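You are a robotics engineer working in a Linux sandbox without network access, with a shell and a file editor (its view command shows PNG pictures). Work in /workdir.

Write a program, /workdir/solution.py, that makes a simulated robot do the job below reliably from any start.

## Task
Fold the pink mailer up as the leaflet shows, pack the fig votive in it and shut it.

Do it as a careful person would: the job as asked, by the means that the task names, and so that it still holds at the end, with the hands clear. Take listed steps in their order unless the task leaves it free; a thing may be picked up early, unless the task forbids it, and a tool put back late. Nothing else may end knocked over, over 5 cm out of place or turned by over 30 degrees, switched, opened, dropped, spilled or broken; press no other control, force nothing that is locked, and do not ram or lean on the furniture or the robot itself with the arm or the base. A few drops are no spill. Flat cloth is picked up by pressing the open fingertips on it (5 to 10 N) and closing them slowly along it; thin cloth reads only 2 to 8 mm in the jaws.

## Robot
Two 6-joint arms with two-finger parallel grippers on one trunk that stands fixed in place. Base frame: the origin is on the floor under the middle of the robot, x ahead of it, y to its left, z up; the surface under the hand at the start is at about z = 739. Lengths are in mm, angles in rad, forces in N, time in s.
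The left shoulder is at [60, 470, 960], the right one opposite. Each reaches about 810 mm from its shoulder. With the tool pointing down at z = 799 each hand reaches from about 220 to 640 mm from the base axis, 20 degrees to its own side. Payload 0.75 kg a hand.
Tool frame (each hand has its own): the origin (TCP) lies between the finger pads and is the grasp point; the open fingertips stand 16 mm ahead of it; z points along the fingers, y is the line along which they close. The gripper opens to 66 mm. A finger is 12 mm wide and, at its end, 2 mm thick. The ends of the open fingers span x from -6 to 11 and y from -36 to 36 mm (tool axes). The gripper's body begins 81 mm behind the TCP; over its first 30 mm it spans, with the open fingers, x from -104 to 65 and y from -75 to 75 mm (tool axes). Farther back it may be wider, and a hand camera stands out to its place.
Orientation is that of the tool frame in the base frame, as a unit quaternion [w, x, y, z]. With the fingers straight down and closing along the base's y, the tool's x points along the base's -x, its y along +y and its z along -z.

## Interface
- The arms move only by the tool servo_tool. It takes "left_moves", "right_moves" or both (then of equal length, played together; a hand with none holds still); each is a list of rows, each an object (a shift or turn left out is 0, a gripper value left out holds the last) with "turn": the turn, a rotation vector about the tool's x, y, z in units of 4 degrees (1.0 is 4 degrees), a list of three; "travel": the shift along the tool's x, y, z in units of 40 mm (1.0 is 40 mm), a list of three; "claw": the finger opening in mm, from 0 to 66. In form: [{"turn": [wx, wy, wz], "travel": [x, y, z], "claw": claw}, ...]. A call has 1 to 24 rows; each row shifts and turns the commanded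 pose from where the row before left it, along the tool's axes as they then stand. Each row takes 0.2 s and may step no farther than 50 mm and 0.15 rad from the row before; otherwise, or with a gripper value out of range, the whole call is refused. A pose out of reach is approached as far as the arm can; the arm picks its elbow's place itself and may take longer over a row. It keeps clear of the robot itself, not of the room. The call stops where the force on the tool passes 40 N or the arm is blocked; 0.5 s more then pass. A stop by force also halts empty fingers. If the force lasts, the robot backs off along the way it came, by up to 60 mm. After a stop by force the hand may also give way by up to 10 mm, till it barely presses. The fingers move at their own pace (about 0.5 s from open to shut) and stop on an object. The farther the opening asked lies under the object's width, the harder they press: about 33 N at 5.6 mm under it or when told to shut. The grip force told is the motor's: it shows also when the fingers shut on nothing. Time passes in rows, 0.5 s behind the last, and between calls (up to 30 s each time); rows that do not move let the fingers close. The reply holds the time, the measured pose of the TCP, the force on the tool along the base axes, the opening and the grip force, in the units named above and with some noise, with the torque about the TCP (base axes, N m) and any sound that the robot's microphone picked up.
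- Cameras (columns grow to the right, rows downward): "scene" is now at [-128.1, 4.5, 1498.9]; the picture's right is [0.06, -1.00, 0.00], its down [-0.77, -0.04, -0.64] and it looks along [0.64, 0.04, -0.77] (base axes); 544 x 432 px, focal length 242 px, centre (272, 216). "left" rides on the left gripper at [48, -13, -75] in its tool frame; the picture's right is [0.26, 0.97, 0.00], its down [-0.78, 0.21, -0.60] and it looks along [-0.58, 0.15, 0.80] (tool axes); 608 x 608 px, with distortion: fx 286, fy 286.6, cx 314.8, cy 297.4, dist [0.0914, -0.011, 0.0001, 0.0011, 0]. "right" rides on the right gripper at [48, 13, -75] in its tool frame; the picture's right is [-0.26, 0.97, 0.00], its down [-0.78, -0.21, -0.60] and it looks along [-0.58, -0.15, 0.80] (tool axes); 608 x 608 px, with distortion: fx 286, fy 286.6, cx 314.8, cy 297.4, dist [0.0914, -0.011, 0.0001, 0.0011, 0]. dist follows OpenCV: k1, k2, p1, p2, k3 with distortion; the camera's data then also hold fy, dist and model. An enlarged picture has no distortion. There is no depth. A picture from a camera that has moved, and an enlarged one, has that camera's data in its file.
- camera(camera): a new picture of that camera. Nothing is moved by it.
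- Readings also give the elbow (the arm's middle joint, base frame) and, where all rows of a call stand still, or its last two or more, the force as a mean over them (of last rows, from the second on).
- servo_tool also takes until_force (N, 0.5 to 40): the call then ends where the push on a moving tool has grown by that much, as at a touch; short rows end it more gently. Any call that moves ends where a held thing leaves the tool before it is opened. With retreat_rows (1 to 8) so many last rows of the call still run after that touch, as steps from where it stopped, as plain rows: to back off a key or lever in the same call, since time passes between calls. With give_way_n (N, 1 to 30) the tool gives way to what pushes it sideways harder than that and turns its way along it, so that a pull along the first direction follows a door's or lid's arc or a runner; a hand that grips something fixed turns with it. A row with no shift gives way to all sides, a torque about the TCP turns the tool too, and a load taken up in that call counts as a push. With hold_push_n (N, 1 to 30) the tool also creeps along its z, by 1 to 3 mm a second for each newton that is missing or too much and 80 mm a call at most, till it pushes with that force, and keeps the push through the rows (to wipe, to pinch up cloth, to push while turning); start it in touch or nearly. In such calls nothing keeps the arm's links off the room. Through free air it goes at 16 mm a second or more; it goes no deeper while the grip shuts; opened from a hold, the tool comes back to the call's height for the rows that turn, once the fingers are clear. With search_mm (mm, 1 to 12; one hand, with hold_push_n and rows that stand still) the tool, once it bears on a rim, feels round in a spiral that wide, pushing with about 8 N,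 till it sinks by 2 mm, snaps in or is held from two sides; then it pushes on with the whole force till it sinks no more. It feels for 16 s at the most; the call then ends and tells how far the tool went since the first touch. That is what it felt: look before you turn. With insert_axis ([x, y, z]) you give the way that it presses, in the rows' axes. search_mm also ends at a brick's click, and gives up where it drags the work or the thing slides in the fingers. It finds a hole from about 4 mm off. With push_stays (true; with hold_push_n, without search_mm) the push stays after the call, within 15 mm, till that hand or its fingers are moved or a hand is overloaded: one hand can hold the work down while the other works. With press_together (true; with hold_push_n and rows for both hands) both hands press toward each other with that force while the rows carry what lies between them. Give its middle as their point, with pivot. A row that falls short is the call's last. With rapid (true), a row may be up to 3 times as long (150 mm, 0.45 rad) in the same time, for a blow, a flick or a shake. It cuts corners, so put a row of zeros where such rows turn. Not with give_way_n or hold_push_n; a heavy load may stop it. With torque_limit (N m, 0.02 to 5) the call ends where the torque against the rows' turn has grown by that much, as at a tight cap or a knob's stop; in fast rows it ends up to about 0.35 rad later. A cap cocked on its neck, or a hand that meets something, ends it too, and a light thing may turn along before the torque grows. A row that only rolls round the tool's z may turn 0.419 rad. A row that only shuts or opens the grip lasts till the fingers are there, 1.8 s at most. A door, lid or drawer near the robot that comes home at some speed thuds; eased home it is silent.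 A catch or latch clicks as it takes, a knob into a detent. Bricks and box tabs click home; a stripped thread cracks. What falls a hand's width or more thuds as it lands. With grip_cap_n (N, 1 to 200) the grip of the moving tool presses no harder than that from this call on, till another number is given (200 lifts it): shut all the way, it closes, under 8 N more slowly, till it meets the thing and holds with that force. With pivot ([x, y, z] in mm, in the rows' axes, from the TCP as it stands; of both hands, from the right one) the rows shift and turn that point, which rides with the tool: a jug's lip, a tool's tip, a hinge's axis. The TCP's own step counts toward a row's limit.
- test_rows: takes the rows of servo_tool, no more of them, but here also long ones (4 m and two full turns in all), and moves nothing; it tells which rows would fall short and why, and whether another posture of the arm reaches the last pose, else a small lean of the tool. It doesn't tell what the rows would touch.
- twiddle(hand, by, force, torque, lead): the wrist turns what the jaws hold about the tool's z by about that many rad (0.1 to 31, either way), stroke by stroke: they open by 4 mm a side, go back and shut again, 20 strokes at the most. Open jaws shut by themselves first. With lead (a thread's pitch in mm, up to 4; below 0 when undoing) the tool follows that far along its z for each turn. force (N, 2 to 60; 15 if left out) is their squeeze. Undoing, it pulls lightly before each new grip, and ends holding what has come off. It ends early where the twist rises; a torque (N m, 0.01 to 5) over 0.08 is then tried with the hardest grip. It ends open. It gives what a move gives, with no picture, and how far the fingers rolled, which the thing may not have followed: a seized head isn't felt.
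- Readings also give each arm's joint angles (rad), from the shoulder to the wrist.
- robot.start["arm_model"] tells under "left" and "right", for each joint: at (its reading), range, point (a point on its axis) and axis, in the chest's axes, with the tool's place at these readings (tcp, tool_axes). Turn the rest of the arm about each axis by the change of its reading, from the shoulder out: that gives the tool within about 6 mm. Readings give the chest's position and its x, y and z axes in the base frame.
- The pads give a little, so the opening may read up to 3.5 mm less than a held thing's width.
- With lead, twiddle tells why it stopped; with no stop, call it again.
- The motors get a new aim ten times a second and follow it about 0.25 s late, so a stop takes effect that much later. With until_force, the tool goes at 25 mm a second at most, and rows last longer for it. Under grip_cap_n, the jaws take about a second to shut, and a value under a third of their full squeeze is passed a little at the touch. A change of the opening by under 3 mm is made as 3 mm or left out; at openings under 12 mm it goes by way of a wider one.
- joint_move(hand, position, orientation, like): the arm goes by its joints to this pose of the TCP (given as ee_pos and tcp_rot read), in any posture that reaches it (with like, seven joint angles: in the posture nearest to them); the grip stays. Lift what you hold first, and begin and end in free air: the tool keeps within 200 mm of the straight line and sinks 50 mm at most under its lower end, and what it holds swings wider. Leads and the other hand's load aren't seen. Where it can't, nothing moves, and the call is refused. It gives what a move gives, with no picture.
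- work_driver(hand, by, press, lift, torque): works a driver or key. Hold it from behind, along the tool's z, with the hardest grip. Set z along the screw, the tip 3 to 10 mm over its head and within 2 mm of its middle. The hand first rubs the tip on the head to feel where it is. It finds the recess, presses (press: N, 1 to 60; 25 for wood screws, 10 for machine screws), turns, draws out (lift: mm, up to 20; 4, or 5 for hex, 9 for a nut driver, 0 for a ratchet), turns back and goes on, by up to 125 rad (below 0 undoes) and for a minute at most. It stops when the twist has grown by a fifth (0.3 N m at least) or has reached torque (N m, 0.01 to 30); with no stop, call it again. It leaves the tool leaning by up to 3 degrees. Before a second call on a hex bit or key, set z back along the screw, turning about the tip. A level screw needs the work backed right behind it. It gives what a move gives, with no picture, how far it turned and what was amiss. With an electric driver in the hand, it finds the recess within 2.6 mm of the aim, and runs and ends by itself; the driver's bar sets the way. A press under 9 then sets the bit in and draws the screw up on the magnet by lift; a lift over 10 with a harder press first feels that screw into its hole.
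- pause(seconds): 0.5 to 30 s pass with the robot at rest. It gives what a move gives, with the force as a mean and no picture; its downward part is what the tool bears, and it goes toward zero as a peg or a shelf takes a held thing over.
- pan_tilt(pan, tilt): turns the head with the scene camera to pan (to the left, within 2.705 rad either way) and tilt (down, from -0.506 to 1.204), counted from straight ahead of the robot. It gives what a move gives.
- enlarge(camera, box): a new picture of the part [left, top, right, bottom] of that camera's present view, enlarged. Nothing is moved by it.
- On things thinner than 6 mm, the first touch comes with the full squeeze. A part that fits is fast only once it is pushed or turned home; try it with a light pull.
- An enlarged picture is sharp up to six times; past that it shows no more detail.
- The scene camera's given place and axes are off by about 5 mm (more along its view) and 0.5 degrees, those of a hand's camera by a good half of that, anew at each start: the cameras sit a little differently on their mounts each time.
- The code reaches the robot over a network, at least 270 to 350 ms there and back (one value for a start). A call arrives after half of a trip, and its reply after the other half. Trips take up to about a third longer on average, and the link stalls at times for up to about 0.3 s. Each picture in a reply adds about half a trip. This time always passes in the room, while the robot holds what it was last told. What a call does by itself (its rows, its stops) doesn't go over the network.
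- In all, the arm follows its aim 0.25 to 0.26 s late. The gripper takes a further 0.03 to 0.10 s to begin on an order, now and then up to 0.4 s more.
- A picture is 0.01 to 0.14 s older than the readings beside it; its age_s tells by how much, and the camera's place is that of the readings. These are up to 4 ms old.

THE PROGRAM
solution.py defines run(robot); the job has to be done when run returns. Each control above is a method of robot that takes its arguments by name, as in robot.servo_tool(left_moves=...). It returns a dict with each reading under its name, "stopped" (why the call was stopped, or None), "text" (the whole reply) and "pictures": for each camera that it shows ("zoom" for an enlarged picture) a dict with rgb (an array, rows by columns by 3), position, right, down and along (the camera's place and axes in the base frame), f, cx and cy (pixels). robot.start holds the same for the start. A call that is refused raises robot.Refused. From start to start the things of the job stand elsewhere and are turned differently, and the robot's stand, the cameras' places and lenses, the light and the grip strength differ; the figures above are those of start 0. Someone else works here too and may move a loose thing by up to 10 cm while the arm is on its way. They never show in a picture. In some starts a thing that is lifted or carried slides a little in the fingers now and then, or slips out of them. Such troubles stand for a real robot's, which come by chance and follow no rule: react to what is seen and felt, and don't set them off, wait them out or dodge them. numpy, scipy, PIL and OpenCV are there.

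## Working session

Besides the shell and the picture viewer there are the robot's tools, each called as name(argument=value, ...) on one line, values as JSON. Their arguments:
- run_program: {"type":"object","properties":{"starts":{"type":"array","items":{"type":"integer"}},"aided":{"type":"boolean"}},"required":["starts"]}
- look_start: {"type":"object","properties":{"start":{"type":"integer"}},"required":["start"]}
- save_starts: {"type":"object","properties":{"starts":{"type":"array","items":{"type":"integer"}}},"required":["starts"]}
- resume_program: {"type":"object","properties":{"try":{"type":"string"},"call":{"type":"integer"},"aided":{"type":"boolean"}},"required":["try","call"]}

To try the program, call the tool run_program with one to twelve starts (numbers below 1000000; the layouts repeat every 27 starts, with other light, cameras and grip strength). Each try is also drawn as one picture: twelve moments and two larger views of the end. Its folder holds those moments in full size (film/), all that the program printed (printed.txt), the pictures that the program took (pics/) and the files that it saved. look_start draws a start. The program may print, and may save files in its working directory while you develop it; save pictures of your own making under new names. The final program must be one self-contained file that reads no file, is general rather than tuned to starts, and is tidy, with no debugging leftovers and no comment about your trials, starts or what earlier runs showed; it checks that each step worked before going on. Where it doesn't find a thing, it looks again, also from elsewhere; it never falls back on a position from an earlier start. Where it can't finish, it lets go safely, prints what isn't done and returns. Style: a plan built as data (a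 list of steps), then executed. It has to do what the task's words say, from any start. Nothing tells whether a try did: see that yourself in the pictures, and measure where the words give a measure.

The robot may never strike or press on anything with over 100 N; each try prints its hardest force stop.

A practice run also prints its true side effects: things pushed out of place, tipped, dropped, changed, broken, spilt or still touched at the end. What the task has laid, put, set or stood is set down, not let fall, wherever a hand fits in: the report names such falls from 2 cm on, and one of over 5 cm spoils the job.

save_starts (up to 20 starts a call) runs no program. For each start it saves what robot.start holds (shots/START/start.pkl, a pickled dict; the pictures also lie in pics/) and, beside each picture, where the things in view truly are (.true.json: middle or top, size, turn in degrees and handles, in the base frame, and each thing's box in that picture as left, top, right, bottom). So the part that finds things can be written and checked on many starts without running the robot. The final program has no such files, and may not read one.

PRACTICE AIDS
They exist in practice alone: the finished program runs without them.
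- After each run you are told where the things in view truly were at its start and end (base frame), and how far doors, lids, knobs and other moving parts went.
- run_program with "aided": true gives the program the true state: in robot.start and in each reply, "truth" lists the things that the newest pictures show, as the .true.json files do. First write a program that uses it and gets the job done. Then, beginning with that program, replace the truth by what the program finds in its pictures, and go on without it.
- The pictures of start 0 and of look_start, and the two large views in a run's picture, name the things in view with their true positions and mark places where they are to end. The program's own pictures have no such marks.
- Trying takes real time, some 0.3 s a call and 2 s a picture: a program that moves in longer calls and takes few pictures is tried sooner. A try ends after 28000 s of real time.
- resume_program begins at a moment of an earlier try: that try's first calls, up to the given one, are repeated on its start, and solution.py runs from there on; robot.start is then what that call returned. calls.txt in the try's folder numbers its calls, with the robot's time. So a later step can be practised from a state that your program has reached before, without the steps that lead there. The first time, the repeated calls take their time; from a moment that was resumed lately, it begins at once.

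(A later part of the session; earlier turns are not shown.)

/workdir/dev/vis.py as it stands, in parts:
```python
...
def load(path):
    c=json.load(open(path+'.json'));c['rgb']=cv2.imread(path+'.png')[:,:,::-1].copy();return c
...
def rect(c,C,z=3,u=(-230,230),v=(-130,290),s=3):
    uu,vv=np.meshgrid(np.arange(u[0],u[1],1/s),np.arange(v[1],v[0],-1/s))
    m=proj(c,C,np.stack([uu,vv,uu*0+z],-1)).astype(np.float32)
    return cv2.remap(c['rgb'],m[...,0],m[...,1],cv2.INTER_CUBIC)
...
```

```bash
cd /workdir; ls; ls dev; wc -l dev/*.py; cat dev/e11.py
```

```text
__pycache__
dev
geo.py
pics
runs
shots
solution.py
start0
summ.py
an3.py
an4.py
an5.py
an6.py
an7.py
an8.py
an9.py
arm.py
armlib.py
base.py
body.py
cal0.py
cal1.py
cal2.py
cal3.py
cal4.py
cal_s0.py
calviews.pkl
ctl.py
dry.py
e1.py
e10.py
e11.py
e2.py
e3.py
e4.py
e5.py
e6.py
e7.py
e8.py
e9.py
exp.py
fing.py
fit0.py
kin.py
mk.sh
ov.py
plan2.py
sheet.py
views.pkl
vis.py
   14 dev/an3.py
   17 dev/an4.py
   26 dev/an5.py
   37 dev/an6.py
   14 dev/an7.py
   45 dev/an8.py
   33 dev/an9.py
   35 dev/arm.py
   78 dev/armlib.py
   43 dev/base.py
   30 dev/body.py
   43 dev/cal0.py
   22 dev/cal1.py
   29 dev/cal2.py
   25 dev/cal3.py
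   20 dev/cal4.py
    1 dev/cal_s0.py
   98 dev/ctl.py
   25 dev/dry.py
   38 dev/e1.py
   17 dev/e10.py
   29 dev/e11.py
   18 dev/e2.py
   24 dev/e3.py
   28 dev/e4.py
   25 dev/e5.py
   20 dev/e6.py
   16 dev/e7.py
   17 dev/e8.py
   29 dev/e9.py
   38 dev/exp.py
   53 dev/fing.py
   56 dev/fit0.py
   28 dev/kin.py
   17 dev/ov.py
   12 dev/plan2.py
   10 dev/sheet.py
   21 dev/vis.py
 1131 total
def go(b):
    g=50;H=lambda z,u,v:P([u,v,z],-5,22,0)
    def tipat(u,v,z,T=(0,0,0)): return (B@F([u,v,z],90,20,90,g),g,T)
    B=np.eye(4)
    b.move(left=[(H(120,-60,40),0)],right=[tipat(0,-140,120)],free=True)
    b.goto('right',tipat(0,-100,40)[0]);b.goto('right',tipat(-10,-130,60)[0]);b.goto('left',H(60,-70,35));b.goto('left',H(80,-20,35));b.goto('left',H(15,-20,35))
    b.move(left=[(H(4.5,-20,35),0,[0,0,-24])],step=3);say(b,'press','left')
    b.goto('right',tipat(-20,-117.5,10)[0]);b.move(right=[tipat(-20,-117.5,1)],step=2)
    b.move(right=[tipat(-20,-110,1.5)],step=1);say(b,'in %s'%low(b,'right'),'right')
    def arc(a,N,T,r=58):
        c,s=np.cos(np.radians(a)),np.sin(np.radians(a));return tipat(-20,-56.5-r*c,2.5+r*s,[0,N*c+T*s,-N*s+T*c])
    b.move(right=[arc(0,10,-3)]);say(b,'load %s'%low(b,'right'),'right')
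    for a in [7,14,21,28,35]:
        b.move(right=[arc(a,10,1.5)],step=3);say(b,'arc %d %s'%(a,low(b,'right')),'right')
    b.move(right=[arc(35,0,0,70)],step=3);say(b,'free');B=boxpose(b)
    if (ang(b,'front wall') or 0)<6: return
    b.move(left=[(H(4.5,-20,35),0),(H(20,-20,35),0)],step=5);b.goto('left',B@H(15,-60,38));b.move(left=[(B@H(4.5,-60,38),0,[0,0,-24])],step=3)
    def arc(a,s=9,out=0):
        c,n=np.cos(np.radians(a)),np.sin(np.radians(a));d=np.radians(25 if a<65 else 90-a)
        return tipat(50,-56.5-(58+out)*c-1.5*n+s*np.sin(d),2.5+(58+out)*n-1.5*c-s*np.cos(d))
    b.goto('right',arc(25,9,10)[0]);b.move(right=[arc(8,6,10),arc(8,5,0)],step=3)
    back=10
    for a,wait in [(45,0),(90,0),(90,30),(110,0),(130,0),(150,0),(170,0),(185,0)]:
        b.move(right=[arc(k,6 if k<66 else 14,-1) for k in list(range(back,a,10))+[a]],step=5);say(b,'arc %d'%a,'right')
        if wait: b.take(b.r.pause(seconds=wait));say(b,' held','right')
        back=int(a*.6-22)
        b.move(right=[arc(k,6 if k<66 else 14) for k in list(range(a,back,-10))+[back]],step=8);say(b,' back')
    snap(b)
    b.take(b.r.pause(seconds=30));say(b,' wait')
```

```bash
cd /workdir; cat dev/base.py dev/arm.py dev/ctl.py dev/exp.py dev/mk.sh
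```

```text
import numpy as np, cv2, json, pickle
from scipy.spatial.transform import Rotation as Rot
def q2R(q): return Rot.from_quat([q[1],q[2],q[3],q[0]]).as_matrix()
def R2q(R):
    x,y,z,w=Rot.from_matrix(R).as_quat(); return [float(w),float(x),float(y),float(z)]
def rot(axis,deg):
    a=np.array(axis,float); return Rot.from_rotvec(a/np.linalg.norm(a)*np.radians(deg)).as_matrix()
def pose(p,R):
    T=np.eye(4);T[:3,:3]=R;T[:3,3]=p;return T
def frame(z,y):
    z=np.array(z,float);z/=np.linalg.norm(z);y=np.array(y,float);y=y-z*(y@z);y/=np.linalg.norm(y)
    return np.column_stack([np.cross(y,z),y,z])
def rows_to(T0,T1,claw=None,step=30,astep=0.1,n=None):
    p0,R0,p1,R1=T0[:3,3],T0[:3,:3],T1[:3,3],T1[:3,:3]
    rv=Rot.from_matrix(R0.T@R1).as_rotvec()
    if n is None: n=int(max(1,np.ceil(np.linalg.norm(p1-p0)/step),np.ceil(np.linalg.norm(rv)/astep)))
    rows=[];R=R0
    for i in range(n):
        r={'travel':(R.T@(p1-p0)/n/40).tolist(),'turn':(rv/n/np.radians(4)).tolist()}
        if claw is not None: r['claw']=float(claw)
        rows.append(r); R=R@Rot.from_rotvec(rv/n).as_matrix()
    return rows
class Rec:
    def __init__(s,robot):
        s.r=robot;s.log=[];s.last=dict(robot.start);s.Refused=robot.Refused;s.start=robot.start
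        s.log.append(('start',{},s.slim(robot.start)))
    def slim(s,r):
        d=dict(r)
        d['pictures']={k:{**{a:b for a,b in p.items() if a!='rgb'},'png':cv2.imencode('.jpg',p['rgb'][:,:,::-1],[1,96])[1]} for k,p in r.get('pictures',{}).items()}
        return d
    def __getattr__(s,n):
        def f(**k):
            r=getattr(s.r,n)(**k); s.log.append((n,k,s.slim(r))); s.last.update(r); return r
        return f
    def T(s,h): return pose(s.last[h+'_ee_pos'],q2R(s.last[h+'_tcp_rot']))
    def save(s): pickle.dump(s.log,open('log.pkl','wb'))
def truth_box(st):
    for t in st['truth']:
        if t['name']=='pink mailer': return pose([t['centre'][0],t['centre'][1],741.],rot([0,0,1],t['yaw']))
def tool(az,tilt,roll):
    """Tool orientation: pointing down, leaned by tilt toward azimuth az; roll 0 puts the camera (+x) on the side it points away from."""
    R=np.diag([-1.,1,-1])
    return rot([0,0,1],az)@rot([0,1,0],-tilt)@R@rot([0,0,1],roll)
class Kin:
    """Forward and inverse kinematics of one arm, from the robot's own arm model."""
    J=[0,1,3,4,5,6]
    def __init__(s,start,h):
        m=start['arm_model'][h]
        C=pose(start['chest position'],Rot.from_matrix(np.array(start['chest axes']).T).as_matrix())
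        s.at=np.array(m['at'])[s.J];s.range=np.array(m['range'])[s.J]
        a=np.array(m['axis'])[s.J]@C[:3,:3].T;s.a=a/np.linalg.norm(a,axis=1,keepdims=True)
        s.p=np.array(m['point'])[s.J]@C[:3,:3].T+C[:3,3]
        s.E=C@pose(m['tcp'],Rot.from_matrix(np.array(m['tool_axes']).T).as_matrix())
    def chain(s,q):
        Rs=Rot.from_rotvec(s.a*(q-s.at)[:,None]).as_matrix();R=np.eye(3);t=np.zeros(3);A=[];P=[]
        for Ri,a,p in zip(Rs,s.a,s.p):
            A.append(R@a);P.append(R@p+t);t=t+R@(p-Ri@p);R=R@Ri
        return pose(t,R)@s.E,np.array(A),np.array(P)
    def fk(s,q): return s.chain(q)[0]
    def ik(s,T,q,it=30):
        q=np.array(q,float)
        for i in range(it):
            E,A,P=s.chain(q)
            e=np.r_[T[:3,3]-E[:3,3],200*Rot.from_matrix(T[:3,:3]@E[:3,:3].T).as_rotvec()]
            if np.linalg.norm(e)<0.02: break
            J=np.hstack([np.cross(A,E[:3,3]-P),200*A]).T
            d=np.linalg.solve(J.T@J+25*np.eye(6),J.T@e);d*=min(1,0.4/abs(d).max())
            q=np.clip(q+d,s.range[:,0],s.range[:,1])
        return q,np.linalg.norm(e)
    def weight(s,q):
        """Gravity torque on each joint, from rough link masses."""
        E,A,P=s.chain(q);c=np.vstack([(P[1:5]+P[2:6])/2,(E@[-20,0,-100,1])[:3]]);m=[0.8,0.8,0.4,0.12,0.6]
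        return np.array([sum(np.cross(c[k]-P[j],[0,0,-0.00981*m[k]])@A[j] for k in range(max(j-1,0),5)) for j in range(6)])
BALLS=np.array([[0,35,10,66],[0,-35,10,66],[6,39,-41,83],[6,-39,-41,83],[9,-34,-93,103],[-28,64,-38,54],[-28,-64,-38,54],[3,37,-15,74],[3,-37,-15,74],[4,-17,-111,62.]])
def trunk_gap(T,h):
    """How far the hand is from the place where the robot stops it in front of its trunk."""
    W=BALLS[:,:3]*[1,1 if h=='left' else -1,1]@T[:3,:3].T+T[:3,3]
    return (np.hypot(np.maximum(W[:,0]-121,0),np.maximum(W[:,2]-801,0))-BALLS[:,3]).min()
KP=np.array([43,265,227,78,37,10.4]);RUB=np.array([0.11,1.5,1.06])
TIP=np.array([3.7,0,16.])
def inv(T): return np.linalg.inv(T)
def between(A,B,t):
    rv=Rot.from_matrix(A[:3,:3].T@B[:3,:3]).as_rotvec()
    return pose(A[:3,3]+(B[:3,3]-A[:3,3])*t,A[:3,:3]@Rot.from_rotvec(rv*t).as_matrix())
def apart(A,B): return np.linalg.norm(A[:3,3]-B[:3,3]),Rot.from_matrix(A[:3,:3].T@B[:3,:3]).magnitude()
class Arm:
    def __init__(s,start,h,world):
        s.h=h;s.kin=Kin(start,h);s.world=world
        s.dq=np.zeros(6);s.base=np.eye(4)
        s.lag=np.array([[0,0,2.5],[0,3,21],[0,0,8],[0,0,3.5],[0,0,4],[0,0,4]])*1e-3
        s.cov=np.array([np.diag(np.square(v)) for v in np.array([[3,0,1],[8,1,3],[8,1,3],[5,0,1.5],[5,3,1.5],[5,0,1.5]])*1e-3])
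        s.q=np.array(start[h+'_joint angles'])[Kin.J];s.read(start)
        s.cmd=pose(start[h+'_ee_pos'],q2R(start[h+'_tcp_rot']));s.qcmd=s.q.copy();s.qdes=s.q.copy();s.dir=np.zeros(6)
        s.g0=s.kin.weight(s.q);s.claw=66.;s.aim=s.tip();s.push=np.zeros(3);s.off=np.zeros(6)
    def read(s,r):
        q=np.array(r[s.h+'_joint angles'])[Kin.J];E,A,P=s.kin.chain(q)
        J=np.hstack([np.cross(A,E[:3,3]-P)/0.2,A/0.0012]).T
        e=np.r_[(r[s.h+'_ee_pos']-E[:3,3])/0.2,Rot.from_matrix(q2R(r[s.h+'_tcp_rot'])@E[:3,:3].T).as_rotvec()/0.0012]
        s.q=q+np.linalg.solve(J.T@J+np.eye(6)/0.001**2,J.T@e)
        s.force=inv(s.world)[:3,:3]@r[s.h+'_wrist_force'];s.gap=r[s.h+'_finger_gap']
    def tip(s,q=None):
        return inv(s.world)@s.base@s.kin.fk((s.q if q is None else q)+s.dq)@pose(TIP,np.eye(3))
    def solve(s,T,q):
        q,e=s.kin.ik(inv(s.base)@s.world@T@pose(-TIP,np.eye(3)),q+s.dq);return q-s.dq,e
    def rows(s,path):
        out=[]
        for T,claw,F in path:
            q,e=s.solve(T,s.qdes)
            if e>1.5: raise RuntimeError('%s hand cannot reach %s (%.1f)'%(s.h,T[:3,3].round(),e))
            d=q-s.qdes;m=abs(d)>np.array([1,1,1,2,2,3])*1e-3
            s.dir[m]=np.sign(d[m]);s.qdes[m]=q[m]
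            s.qcmd[m]=s.lead(q,s.dir)[m]
            s.off=s.jac(q)@F/KP;s.push=F
            out.append(s.row(s.kin.fk(s.qcmd+s.off),claw));s.aim=T
        return out
    def jac(s,q):
        E,A,P=s.kin.chain(q+s.dq);return np.cross(A,(E@np.r_[TIP,1])[:3]-P)@s.world[:3,:3]/1000
    def felt(s):
        return s.force+np.linalg.solve(s.jac(s.q)[:3],RUB*s.dir[:3])
    def row(s,C,claw):
        d,a=apart(s.cmd,C);C=between(s.cmd,C,min(1,49/max(d,1e-9),0.147/max(a,1e-9)))
        D=inv(s.cmd)@C;s.cmd=C;s.claw=claw
        return {'travel':(D[:3,3]/40).tolist(),'turn':(Rot.from_matrix(D[:3,:3]).as_rotvec()/np.radians(4)).tolist(),'claw':float(claw)}
    def terms(s,q,d): return np.column_stack([np.ones(6),s.kin.weight(q)-s.g0,-d])
    def lead(s,q,d): return q-(s.terms(q,d)*s.lag).sum(1)
    def learn(s,before):
        H=s.terms(s.q,s.dir);s.cov[:,0,0]+=0.0007**2
        for j in np.flatnonzero(((s.q-before)*s.dir>0.002)&(abs(s.q-s.qdes)<0.03)):
            k=s.cov[j]@H[j]/(H[j]@s.cov[j]@H[j]+0.003**2)
            s.lag[j]+=k*(s.q[j]-s.qcmd[j]-H[j]@s.lag[j]);s.cov[j]-=np.outer(k,H[j]@s.cov[j])
class Bot:
    def __init__(s,robot,world):
        s.r=robot;s.arms={h:Arm(robot.start,h,world) for h in ('left','right')};s.world=world
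        s.L,s.R=s.arms['left'],s.arms['right']
    def take(s,r):
        if 'left_ee_pos' in r:
            for a in s.arms.values(): a.read(r)
        s.last=r;return r
    def send(s,rows,**k):
        r=s.take(s.r.servo_tool(**rows,**k))
        if r['stopped']: raise RuntimeError(r['stopped'])
        if 'out of reach' in r['text']: raise RuntimeError([l for l in r['text'].split('\n') if 'out of reach' in l])
        for l in r['text'].split('\n'):
            if 'heard' in l or 'sound' in l or 'click' in l: print('SOUND',l)
    def move(s,step=25,astep=6,free=False,rest=1,**ways):
        """ways: for each hand a list of (tip pose, claw); the lists are of equal length."""
        paths={h:[] for h in ways};at={h:(s.arms[h].aim,s.arms[h].claw,s.arms[h].push) for h in ways}
        for i in range(len(next(iter(ways.values())))):
            n=1
            for h in ways:
                d,a=apart(at[h][0],ways[h][i][0]);f=np.linalg.norm((*ways[h][i],[0,0,0])[2]-at[h][2]);n=max(n,int(np.ceil(f/4)),int(np.ceil(d/step)),int(np.ceil(np.degrees(a)/astep)))
            for h in ways:
                T,c,F=(*ways[h][i],[0,0,0])[:3];c=at[h][1] if c is None else c;F=np.array(F,float)
                paths[h]+=[(between(at[h][0],T,k/n),at[h][1]+(c-at[h][1])*k/n,at[h][2]+(F-at[h][2])*k/n) for k in range(1,n+1)];at[h]=(T,c,F)
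        for h in ways: paths[h]+=[paths[h][-1]]*rest
        before={h:s.arms[h].q.copy() for h in ways}
        for i in range(0,len(paths[h]),24):
            s.send({h+'_moves':s.arms[h].rows(paths[h][i:i+24]) for h in ways})
        if free:
            for h in ways: s.arms[h].learn(before[h])
    def settle(s,*hs,tol=1.0):
        for i in range(3):
            todo=[h for h in hs if tol<apart(s.arms[h].aim,s.arms[h].tip())[0]<12 and np.linalg.norm(s.arms[h].force)<14]
            if not todo: return
            rows={}
            for h in todo:
                a=s.arms[h];e=a.qdes-a.q;m=abs(e)>np.array([1,1,1,3,3,6])*1e-3
                same=m&(np.sign(e)==a.dir);other=m&~same
                a.qcmd[same]+=e[same]*1.1;a.qcmd[other]=a.lead(a.qdes,np.sign(e))[other];a.dir[m]=np.sign(e[m])
                rows[h+'_moves']=[a.row(a.kin.fk(a.qcmd),a.claw) for k in range(2)]
            before={h:s.arms[h].q.copy() for h in todo}
            s.send(rows)
            for h in todo: s.arms[h].learn(before[h])
    def press(s,h,F): s.move(**{h:[(s.arms[h].aim,None,F)]})
    def goto(s,h,T,claw=None,tol=1.0,**k):
        s.move(free=True,**{h:[(T,claw)]},**k);s.settle(h,tol=tol)
def run(robot):
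    r=Rec(robot)
    try:
        b=Bot(r,pose([392,53,741],rot([0,0,1],-45)))
        for h,a in b.arms.items():
            a.dq=np.array(CAL[h][0]);a.base=np.array(CAL[h][1]);a.mount=np.array(CAL[h][2]);a.aim=a.tip()
        go(b)
    except RuntimeError as e: print('ERR',e)
    finally: r.save()
SHORT={'left':'L','right':'R','front':'f','back':'b','outer':'o','inner':'i','wall':'','ear':'e','top':'t','lid':'lid','wing':'w','tuck':'tuck','flap':''}
def say(b,msg,*hs):
    tr=b.last.get('truth') or [];s=''
    for t in tr:
        if t['name']=='pink mailer':
            p=(inv(b.world)@np.r_[t['centre'],1])[:3];s='box %s %d/%d '%(p.round().astype(int).tolist(),t['yaw']+45,t['tilt'])+s
        if 'now' in t and abs(t['now'])>1: s+=''.join(SHORT[w] for w in t['name'].split()[2:])+'=%.0f '%t['now']
    for h in hs:
        a=b.arms[h];s+='| %s %s e%s F%s'%(h[0],a.tip()[:3,3].round(1).tolist(),(a.tip()-a.aim)[:3,3].round(1).tolist(),a.felt().round().astype(int).tolist())
    print(msg,s)
def snap(b,cam='zoom',half=130):
    if cam!='zoom': return b.take(b.r.camera(camera=cam))
    c=b.r.start['pictures']['scene'];d=(b.world@[0,20,30,1])[:3]-c['position'];z=d@c['along']
    u,v=c['cx']+c['f']*(d@c['right'])/z,c['cy']+c['f']*(d@c['down'])/z;w=half*c['f']/z*1.5
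    return b.take(b.r.enlarge(camera='scene',box=[int(u-w),int(v-w*.8),int(u+w),int(v+w*.8)]))
def P(p,az,tilt,roll): return pose(p,tool(az,tilt,roll))
def F(p,az,tilt,roll,gap,lean=np.eye(3)):
    """Pose that puts the lower finger's inner tip edge at p."""
    R=lean@tool(az,tilt,roll);y=R[:,1]*np.sign(R[2,1]);return pose(np.array(p)+y*gap/2,R)
def low(b,h):
    T=b.arms[h].tip();y=T[:3,1]*np.sign(T[2,1]);return (T[:3,3]-y*b.arms[h].gap/2).round(1).tolist()
def ang(b,name):
    for t in b.last.get('truth') or []:
        if t['name']=='pink mailer '+name: return t.get('now')
def At(p,R,pt=(0,0,0)): return pose(np.array(p)-R@np.array(pt,float),R)
def boxpose(b):
    T={t['name']:np.array(t['centre']) for t in b.last['truth'] if 'centre' in t};c=(inv(b.world)@np.r_[T['pink mailer'],1])[:3]
    y=[t['yaw'] for t in b.last['truth'] if t['name']=='pink mailer'][0]
    return pose([c[0],c[1],0],rot([0,0,1],y+45))
cd /workdir/dev; cat base.py arm.py ctl.py cal_s0.py exp.py $1 > ../solution.py; python3 -m py_compile ../solution.py
```

run_program(starts=[0], aided=true)

```text
start 0: the program ran to its end; ended at 38 s after 22 calls; force stops 0; side effects: vt mailer is still touched; picture: runs/027_start0/film.png
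truly, at the start (base frame, mm): pink mailer middle [392.0, 53.0, 742.0], turned -45.0 degrees; fig votive middle [608.0, -151.0, 768.0], turned 139.0 degrees; pink mailer inside top [395.0, 56.0, 744.0], turned -45.0 degrees; pink mailer left back ear middle [375.0, 191.0, 743.0], turned to -0.0 degrees (shut 90.0, open 0.0); pink mailer left lid wing middle [444.0, 244.0, 743.0], turned to 0.0 degrees (shut 90.0, open 0.0); pink mailer left outer wall middle [309.0, 137.0, 742.0], turned to -0.0 degrees (shut 90.0, open 0.0); pink mailer left wall top middle [286.0, 160.0, 742.0], turned to -0.0 degrees (shut 90.0, open 0.0); pink mailer back wall middle [453.0, 114.0, 743.0], turned to 0.2 degrees (shut 90.0, open 0.0); pink mailer left inner wall middle [263.0, 183.0, 742.0], turned to -0.0 degrees (shut 90.0, open 0.0); grey silicone mat middle [482.0, 125.0, 741.0], turned -135.0 degrees; pink mailer lid middle [513.0, 174.0, 743.0], turned to 0.1 degrees (shut 90.0, open 0.0); pink mailer right front ear middle [410.0, -84.0, 742.0], turned to 0.0 degrees (shut 90.0, open 0.0); pink mailer front wall middle [332.0, -7.0, 742.0], turned to 0.0 degrees (shut 90.0, open 0.0); pink mailer left front ear middle [255.0, 71.0, 742.0], turned to 0.0 degrees (shut 90.0, open 0.0); pink mailer tuck flap middle [570.0, 231.0, 744.0], turned to -0.0 degrees (shut 90.0, open 0.0); pink mailer right outer wall middle [476.0, -30.0, 742.0], turned to -0.0 degrees (shut 90.0, open 0.0)
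truly, at the end (base frame, mm): pink mailer middle [394.0, 55.0, 742.0], turned -44.0 degrees; fig votive middle [608.0, -151.0, 768.0], turned 139.0 degrees; pink mailer inside top [397.0, 58.0, 744.0], turned -44.0 degrees; pink mailer back wall middle [455.0, 117.0, 743.0], turned to 0.4 degrees (shut 90.0, open 0.0); pink mailer front wall middle [335.0, -6.0, 742.0], turned to 0.1 degrees (shut 90.0, open 0.0); grey silicone mat middle [482.0, 125.0, 741.0], turned -135.0 degrees; pink mailer left back ear middle [375.0, 193.0, 743.0], turned to 0.1 degrees (shut 90.0, open 0.0); pink mailer left outer wall middle [310.0, 138.0, 742.0], turned to 0.1 degrees (shut 90.0, open 0.0); pink mailer left front ear middle [257.0, 71.0, 742.0], turned to 0.3 degrees (shut 90.0, open 0.0); pink mailer left wall top middle [286.0, 161.0, 742.0], turned to 0.0 degrees (shut 90.0, open 0.0); pink mailer lid middle [513.0, 178.0, 743.0], turned to -0.0 degrees (shut 90.0, open 0.0); pink mailer right front ear middle [414.0, -82.0, 742.0], turned to 0.0 degrees (shut 90.0, open 0.0); pink mailer right back ear middle [532.0, 39.0, 743.0], turned to 0.0 degrees (shut 90.0, open 0.0); pink mailer right outer wall middle [479.0, -27.0, 742.0], turned to 0.1 degrees (shut 90.0, open 0.0); pink mailer left lid wing middle [443.0, 247.0, 743.0], turned to 0.0 degrees (shut 90.0, open 0.0); pink mailer left inner wall middle [263.0, 183.0, 742.0], turned to -0.0 degrees (shut 90.0, open 0.0)
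truly, parts that move: pink mailer left back ear turns from 90 (shut) to 0 (open) degrees: -0 at the start, -0 to 0.1 on the way, 0.1 at the end; pink mailer left lid wing turns from 90 (shut) to 0 (open) degrees: 0 at the start, 0 to 0 on the way, 0 at the end; pink mailer left outer wall turns from 90 (shut) to 0 (open) degrees: -0 at the start, -0 to 0.2 on the way, 0.1 at the end; pink mailer left wall top turns from 90 (shut) to 0 (open) degrees: -0 at the start, -0 to -0 on the way, 0 at the end; pink mailer back wall turns from 90 (shut) to 0 (open) degrees: 0.2 at the start, 0.2 to 0.4 on the way, 0.4 at the end; pink mailer left inner wall turns from 90 (shut) to 0 (open) degrees: -0 at the start, -0 to -0 on the way, -0 at the end; pink mailer lid turns from 90 (shut) to 0 (open) degrees: 0.1 at the start, -0 to 0.1 on the way, -0 at the end; pink mailer right front ear turns from 90 (shut) to 0 (open) degrees: 0 at the start, 0 to 0 on the way, 0 at the end
press box [0, 0, 1] 0/0 | l [-24.0, 34.8, 4.1] e[-4.0, -0.2, -0.4] F[13, -2, 18]
in [-19.9, -113.7, 2.5] box [0, 0, 1] 0/0 | r [-20.0, -90.1, 10.8] e[-0.0, -3.6, 0.7] F[3, -12, 2]
load [-20.0, -112.8, 2.4] box [0, 1, 1] 0/0 | r [-19.5, -88.5, 11.4] e[0.5, 2.5, 0.4] F[-4, -16, 7]
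arc 7 [-18.8, -111.2, 4.1] box [0, 3, 1] 1/0 f=2 | r [-18.3, -87.1, 13.1] e[1.7, 3.5, -5.0] F[-4, -15, -3]
arc 14 [-18.7, -110.5, 10.6] box [0, 3, 1] 1/0 f=8 | r [-18.5, -86.5, 19.4] e[1.5, 2.8, -5.7] F[-1, -17, -4]
arc 21 [-18.6, -109.7, 14.9] box [0, 3, 1] 1/0 f=12 | r [-18.3, -85.7, 23.7] e[1.7, 1.5, -8.1] F[-4, -17, -4]
arc 28 [-7.7, -91.1, 35.1] box [0, 3, 1] 1/0 | r [-6.8, -68.6, 44.4] e[13.2, 15.6, 6.1] F[0, 0, -2]
arc 35 [-8.5, -87.7, 41.2] box [0, 3, 1] 1/0 | r [-7.7, -65.1, 50.4] e[12.3, 15.4, 6.1] F[1, -2, -2]
free box [0, 3, 1] 1/0
```

View /workdir/start0/pics/000_scene.png

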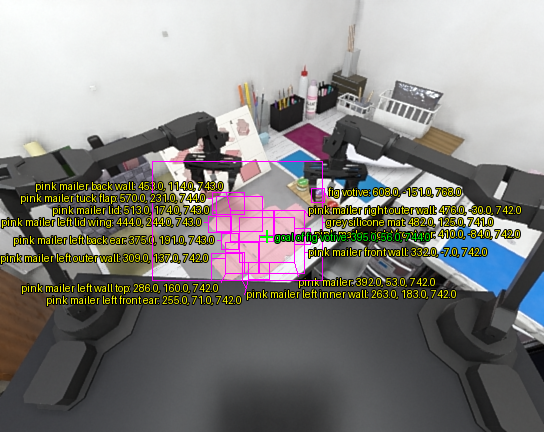

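```bash
cd /workdir; cat dev/fit0.py; cat dev/vis.py; cat dev/dry.py; cat dev/sheet.py; cat dev/cal4.py; ls runs; ls pics
```

```text
from vis import *
from scipy.optimize import least_squares
from scipy.ndimage import map_coordinates,gaussian_filter
HALF=[(10,-115),(85,-115),(85,-114),(112,-112.5),(137,-98),(137,-63),(133.5,-59.5),None,(137,-58),(148,-58),(148,-54),(212,-51),(212,-40),None,(212,-18),(212,18),None,(212,40),(212,51),(148,54),(148,58),(137,58),None,(133.5,59.5),(137,63),(137,98),(112,112.5),(95,113.5),None,(90,119),(103,128),(127,163),(127,201),(77.5,218),(77.5,225),(73,225),(73,258),(70,268),(62,276),(52,278),(0,278)]
SLOT=[(79.8,18),(79.8,41.5),(84.2,41.5),(84.2,18),(79.8,18)]
def segs():
    S=[]
    for L in [HALF,SLOT,[(u,-v) for u,v in SLOT[::-1]]]:
        for a,b in zip(L,L[1:]):
            if a and b: S.append((a,b));S.append(((-b[0],b[1]),(-a[0],a[1])))
    return np.array(S,float)
def samples(S,step=4):
    P=[];N=[];I=[]
    for i,(a,b) in enumerate(S):
        l=np.linalg.norm(b-a)
        if l<7: continue
        d=(b-a)/l
        for t in np.linspace(2.5,l-2.5,max(2,int(l/step))):
            P.append(np.r_[a+d*t,0]);N.append([d[1],-d[0],0]);I.append(i)
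    return np.array(P),np.array(N),np.array(I)
def pinkness(rgb):
    f=rgb.astype(np.float32);return (f[...,0]-f[...,1])
def measure(c,C,P,N,w):
    f=c['rgb'].astype(np.float32);pk=c.setdefault('pk',gaussian_filter(np.log((f[...,0]+8)/(f[...,1]+8)),0.6));lum=c.setdefault('lum',f.mean(2))
    p=proj(c,C,P);t=proj(c,C,P+np.cross([0,0,1],N)*0.5)-p;n=np.stack([t[:,1],-t[:,0]],1);n/=np.linalg.norm(n,axis=1,keepdims=True)
    n*=np.sign(((proj(c,C,P+N*.5)-p)*n).sum(1))[:,None]
    s=np.arange(-w-3,w+3.01,0.5);q=p[:,None]+s[None,:,None]*n[:,None]
    H,W=lum.shape;ok=(q[...,0].min(1)>1)&(q[...,0].max(1)<W-2)&(q[...,1].min(1)>1)&(q[...,1].max(1)<H-2)&(((P-C[:3,3])@C[:3,2])>20)
    a=map_coordinates(pk,[q[...,1]-.5,q[...,0]-.5],order=1);l=map_coordinates(lum,[q[...,1]-.5,q[...,0]-.5],order=1)
    g=a[:,:-4]-a[:,4:];sg=s[2:-2];g=g[:,4:-4];sg=sg[4:-4]
    k=g.argmax(1);i=np.arange(len(k));ok&=(k>0)&(k<g.shape[1]-1);k=np.clip(k,1,g.shape[1]-2)
    g0,g1,g2=g[i,k-1],g[i,k],g[i,k+1];off=sg[k]+0.25*(g0-g2)/np.minimum(g0-2*g1+g2,-1e-6)
    ok&=(g1>0.06)&(l[i,k+12]>0.35*l[i,k])&(l[i,k]>50)&(a[i,k]>0.12)
    return p+n*off[:,None],n,ok
def step(C,x): return C@pose(x[:3],Rot.from_rotvec(x[3:]/200).as_matrix())
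def fit(c,C,P,N,ws=(25,15,8,4,3,3)):
    for w in ws:
        w=w*c['f']/286
        m,n,ok=measure(c,C,P,N,w)
        f=lambda x:((proj(c,step(C,x),P[ok])-m[ok])*n[ok]).sum(1)
        r=least_squares(f,np.zeros(6),loss='soft_l1' if w>6 else 'cauchy',f_scale=max(.5,w/8));C=step(C,r.x)
    return C,ok,r.fun
if __name__=='__main__':
    import sys
    L=loadlog(sys.argv[1]);B=truth_box(L[0][2]);P,N,I=samples(segs());P[:,2]=2.3+P[:,1]*0.0065
    last={};out=[]
    for n,k,r in L:
        last.update(r)
        if n=='camera':
            h=k['camera'];c=r['pictures'][h];C0=np.linalg.inv(B)@campose(c);C,ok,res=fit(c,C0,P,N)
            T=np.linalg.inv(B)@pose(last[h+'_ee_pos'],q2R(last[h+'_tcp_rot']));T1=C@np.linalg.inv(C0)@T
            print(h,T[:3,3].round(),'n',ok.sum(),'rms %.2f'%np.median(abs(res)),'dTCP',(T1[:3,3]-T[:3,3]).round(1),'dR box',np.degrees(Rot.from_matrix(T1[:3,:3]@T[:3,:3].T).as_rotvec()).round(1),'tool',np.degrees(Rot.from_matrix(T[:3,:3].T@T1[:3,:3]).as_rotvec()).round(1),np.round(last[h+'_joint angles'],1)[[0,1,3,4,5,6]])
            out.append((c,C,h));D=C@np.linalg.inv(C0)
        if n=='enlarge':
            c=r['pictures']['zoom'];out.append((c,D@np.linalg.inv(B)@campose(c),'zoom'))
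    pickle.dump(out,open('views.pkl','wb'))
import numpy as np,cv2,json,pickle
from base import *
def load(path):
    c=json.load(open(path+'.json'));c['rgb']=cv2.imread(path+'.png')[:,:,::-1].copy();return c
def campose(c): return pose(c['position'],Rot.from_matrix(np.column_stack([c['right'],c['down'],c['along']])).as_matrix())
def proj(c,C,P):
    X=(np.asarray(P,float)-C[:3,3])@C[:3,:3]
    x,y=X[...,0]/X[...,2],X[...,1]/X[...,2]
    if c.get('dist') is not None:
        k1,k2,p1,p2,k3=c['dist'];r2=x*x+y*y;g=1+k1*r2+k2*r2**2+k3*r2**3
        x,y=x*g+2*p1*x*y+p2*(r2+2*x*x),y*g+p1*(r2+2*y*y)+2*p2*x*y
    return np.stack([c['cx']+c['f']*x,c['cy']+c.get('fy',c['f'])*y],-1)
def rect(c,C,z=3,u=(-230,230),v=(-130,290),s=3):
    uu,vv=np.meshgrid(np.arange(u[0],u[1],1/s),np.arange(v[1],v[0],-1/s))
    m=proj(c,C,np.stack([uu,vv,uu*0+z],-1)).astype(np.float32)
    return cv2.remap(c['rgb'],m[...,0],m[...,1],cv2.INTER_CUBIC)
def loadlog(d):
    L=pickle.load(open(d+'/log.pkl','rb'))
    for n,k,r in L:
        for p in r['pictures'].values(): p['rgb']=cv2.imdecode(p['png'],1)[:,:,::-1].copy()
    return L
# kinematic dry run of solution.py: the arm simply follows its command
import sys,pickle,numpy as np,runpy,os
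from armlib import *
class Dry:
    class Refused(Exception): pass
    def __init__(s,n=0):
        s.start=pickle.load(open(f'/workdir/shots/{n}/start.pkl','rb'));s.K={h:Kin(s.start,h) for h in('left','right')}
        s.q={h:np.array(s.start[h+'_joint angles'])[Kin.J] for h in s.K};s.T={h:s.K[h].fk(s.q[h]) for h in s.K};s.g={h:66 for h in s.K};s.t=0;s.n=0
    def rep(s):
        r={'stopped':None,'text':'','pictures':{},'t':s.t};s.n+=1
        for h in s.K:
            T=s.K[h].fk(s.q[h]);r.update({h+'_ee_pos':T[:3,3].tolist(),h+'_tcp_rot':R2q(T[:3,:3]),h+'_joint angles':np.insert(s.q[h],2,0).tolist(),h+'_wrist_force':[0,0,0],h+'_torque':[0,0,0],h+'_finger_gap':s.g[h],h+'_grasp_force':0})
        return r
    def servo_tool(s,**k):
        for h in s.K:
            for row in k.get(h+'_moves',[]):
                s.T[h]=s.T[h]@pose(np.array(row.get('travel',[0,0,0]))*40,Rot.from_rotvec(np.array(row.get('turn',[0,0,0]))*np.radians(4)).as_matrix());s.g[h]=row.get('claw',s.g[h])
                q,e=s.K[h].ik(s.T[h],s.q[h])
                if abs(q-s.q[h]).max()>0.4 or abs(q[4])<0.15: print('  ! %s near singular'%h,q.round(2))
                s.q[h]=q
                if trunk_gap(s.T[h],h)<5: print('  ! %s trunk'%h,round(trunk_gap(s.T[h],h),-1))
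            s.t+=0.2*len(k.get(h+'_moves',[]))
        return s.rep()
    def __getattr__(s,n): return lambda **k:s.rep()
os.chdir('/tmp');d=Dry();g=runpy.run_path('/workdir/solution.py');G=g['run'].__globals__;G['say']=lambda *a,**k:None;G['ang']=lambda *a:50;G['boxpose']=lambda b:pose([0,float(sys.argv[1]) if sys.argv[1:] else 0,0],np.eye(3));g['run'](d);print('dry ok',d.n,'calls',round(d.t),'s')
import cv2,numpy as np,glob,sys
d=sorted(glob.glob('/workdir/runs/*_start*'))[-1] if len(sys.argv)<2 or sys.argv[1]=='-' else glob.glob('/workdir/runs/%s_*'%sys.argv[1])[0]
f=[x for x in sorted(glob.glob(d+'/pics/*.png')) if '/000_' not in x]
if len(sys.argv)>2: f=eval('f[%s]'%sys.argv[2]) if ':' in sys.argv[2] else [f[int(i)] for i in sys.argv[2].split(',')]
n=len(f);cols=min(n,3 if n<=6 else 4);w=min(608,1600//cols);h=int(w*.8);ims=[]
for x in f:
    im=cv2.imread(x);s=min(w/im.shape[1],h/im.shape[0]);im=cv2.resize(im,None,fx=s,fy=s,interpolation=cv2.INTER_AREA)
    t=np.zeros((h,w,3),np.uint8);t[:im.shape[0],:im.shape[1]]=im[:h,:w];cv2.putText(t,x.split('/')[-1][:-4],(3,16),0,.55,(0,255,0),2);ims.append(t)
while len(ims)%cols: ims.append(ims[0]*0)
cv2.imwrite('/workdir/pics/a.png',np.vstack([np.hstack(ims[i:i+cols]) for i in range(0,len(ims),cols)]))
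from fit0 import *
from armlib import Kin
np.set_printoptions(linewidth=200,suppress=True)
V,B,st=pickle.load(open('calviews.pkl','rb'));Bi=np.linalg.inv(B)
MM={'left':np.array([[0.2564,-0.7758,-0.5765,48.16+1.54],[0.9666,0.2057,0.1531,-12.83-3.25],[-0.0002,-0.5965,0.8026,-74.36-1.49],[0,0,0,1]]),
'right':np.array([[-0.2562,-0.7756,-0.5769,48.22+.43],[0.9666,-0.2056,-0.1529,12.71-4.37],[0,-0.5968,0.8024,-73.84+1.22],[0,0,0,1]])}
out={}
for h in V:
    K=Kin(st,h);M=MM[h];M[:3,:3]=Rot.from_matrix(M[:3,:3]).as_matrix()
    for v in V[h]:
        i=np.arange(len(v['P']))%3==0
        for k in 'Pmn': v[k]=v[k][i]
        v['P'][:,2]=3;v['q']=K.ik(v['T'],v['q'])[0]
    def un(x): return np.radians(x[:6]),pose(x[6:9],Rot.from_rotvec(np.radians(x[9:12])).as_matrix()),M@pose([0,0,0],Rot.from_rotvec(np.radians(x[12:15])).as_matrix())
    def f(x):
        dq,E,m=un(x);E=B@E@Bi
        return np.concatenate([((proj(v['c'],Bi@E@K.fk(v['q']+dq)@m,v['P'])-v['m'])*v['n']).sum(1) for v in V[h]]+[x[:6]/3,x[6:9]/5,x[9:12],x[12:]/.3])
    r=least_squares(f,np.zeros(15),loss='soft_l1',max_nfev=12);print(h,'cost %.0f med %.2f'%(r.cost,np.median(abs(r.fun))),r.x.round(2).tolist())
    dq,E,m=un(r.x);out[h]=(dq.tolist(),(B@E@Bi).tolist(),m.tolist())
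open('cal_s0.py','w').write('CAL='+repr(out)+'\n')
002_start1
004_start0
005_start0
006_start0
007_start0
008_start0
009_start0
010_start0
011_start0
012_start0
013_start0
014_start0
015_start0
016_start0
017_start0
018_start0
019_start0
020_start0
021_start0
022_start0
023_start0
024_start0
025_start0
026_start0
027_start0
a.png
b.png
grid0.png
grid1.png
grid2.png
```

```bash
cd /workdir/dev; cat > t1.py <<'E'
from vis import *
V=pickle.load(open('views.pkl','rb'))
for i,(c,C,h) in enumerate(V): print(i,h,C[:3,3].round(),C[:3,2].round(2),round(c['f']))
E
python3 t1.py; ls ../runs/00[5-9]*/pics | head -60
```

```text
0 left [-53.  -6. 222.] [ 0.53  0.13 -0.84] 286
1 zoom [-53.  -6. 222.] [ 0.53  0.13 -0.84] 613
2 left [-50.  -7. 135.] [ 0.54  0.14 -0.83] 286
3 left [-155.   -6.  122.] [ 0.51  0.14 -0.85] 286
4 left [-119.   56.  122.] [ 0.06 -0.56 -0.83] 286
5 left [-20.  56. 172.] [ 0.09 -0.58 -0.81] 286
6 zoom [-20.  56. 172.] [ 0.09 -0.58 -0.81] 613
7 left [ 11. -43. 171.] [-0.17  0.57 -0.8 ] 286
8 zoom [ 11. -43. 171.] [-0.17  0.57 -0.8 ] 613
9 left [-66. 195. 144.] [ 0.57 -0.31 -0.76] 286
10 zoom [-66. 195. 144.] [ 0.57 -0.31 -0.76] 613
11 left [ -8.  48. 206.] [-0.05 -0.4  -0.92] 286
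12 zoom [ -9.  48. 206.] [-0.05 -0.4  -0.92] 613
13 left [  5.  -5. 214.] [-0.17  0.19 -0.97] 286
14 zoom [  5.  -5. 214.] [-0.17  0.19 -0.97] 613
15 left [-199.   64.  109.] [ 0.5  -0.55 -0.67] 286
16 left [-178.  -47.  124.] [ 0.28  0.55 -0.79] 286
17 left [-50.  58. 111.] [ 0.48 -0.58 -0.66] 286
18 left [-52.  -8. 221.] [ 0.54  0.13 -0.83] 286
19 left [-246.   -5.  318.] [ 0.52  0.13 -0.84] 286
20 right [ 31. -85. 162.] [-0.17  0.96 -0.21] 286
21 right [ 12. -18. 228.] [-0.04  0.11 -0.99] 286
22 zoom [ 12. -18. 228.] [-0.04  0.11 -0.99] 613
23 right [ 13. -19. 144.] [-0.05  0.15 -0.99] 286
24 zoom [ 13. -19. 144.] [-0.05  0.15 -0.99] 613
25 right [-28. -33. 128.] [ 0.46  0.26 -0.85] 286
26 right [ -40. -126.  102.] [ 0.57 -0.02 -0.82] 286
27 right [ -34. -144.   99.] [ 0.58  0.18 -0.8 ] 286
28 right [  59. -166.   94.] [-0.54  0.53 -0.65] 286
29 right [107. -11. 147.] [ 0.55  0.01 -0.84] 286
30 right [102.   5. 137.] [ 0.04 -0.18 -0.98] 286
31 zoom [102.   5. 137.] [ 0.04 -0.18 -0.98] 613
../runs/005_start0/pics:
000_left.json
000_left.png
000_right.json
000_right.png
000_scene.json
000_scene.png
017_left.json
017_left.png
018_zoom.json
018_zoom.png
021_left.json
021_left.png
022_zoom.json
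022_zoom.png
029_right.json
029_right.png
030_zoom.json
030_zoom.png
033_right.json
033_right.png
034_zoom.json
034_zoom.png
038_right.json
038_right.png
039_zoom.json
039_zoom.png
042_right.json
042_right.png
043_zoom.json
043_zoom.png
048_right.json
048_right.png
049_zoom.json
049_zoom.png

../runs/006_start0/pics:
000_left.json
000_left.png
000_right.json
000_right.png
000_scene.json
000_scene.png
003_left.json
003_left.png
004_zoom.json
004_zoom.png
007_left.json
007_left.png
009_left.json
009_left.png
011_left.json
011_left.png
014_left.json
014_left.png
015_zoom.json
015_zoom.png
017_left.json
017_left.png
018_zoom.json
```

```bash
cd /workdir/dev; cat > t1.py <<'E'
from vis import *
V=pickle.load(open('views.pkl','rb'))
c,C,h=V[31];a=rect(c,C,u=(60,160),v=(-125,-25),s=7)
c,C,h=V[30];b=rect(c,C,u=(60,235),v=(-100,130),s=700/230)
cv2.imwrite('../pics/a.png',np.hstack([a,b[:700]])[:,:,::-1])
E
python3 t1.py
```

```text
(no output)
```

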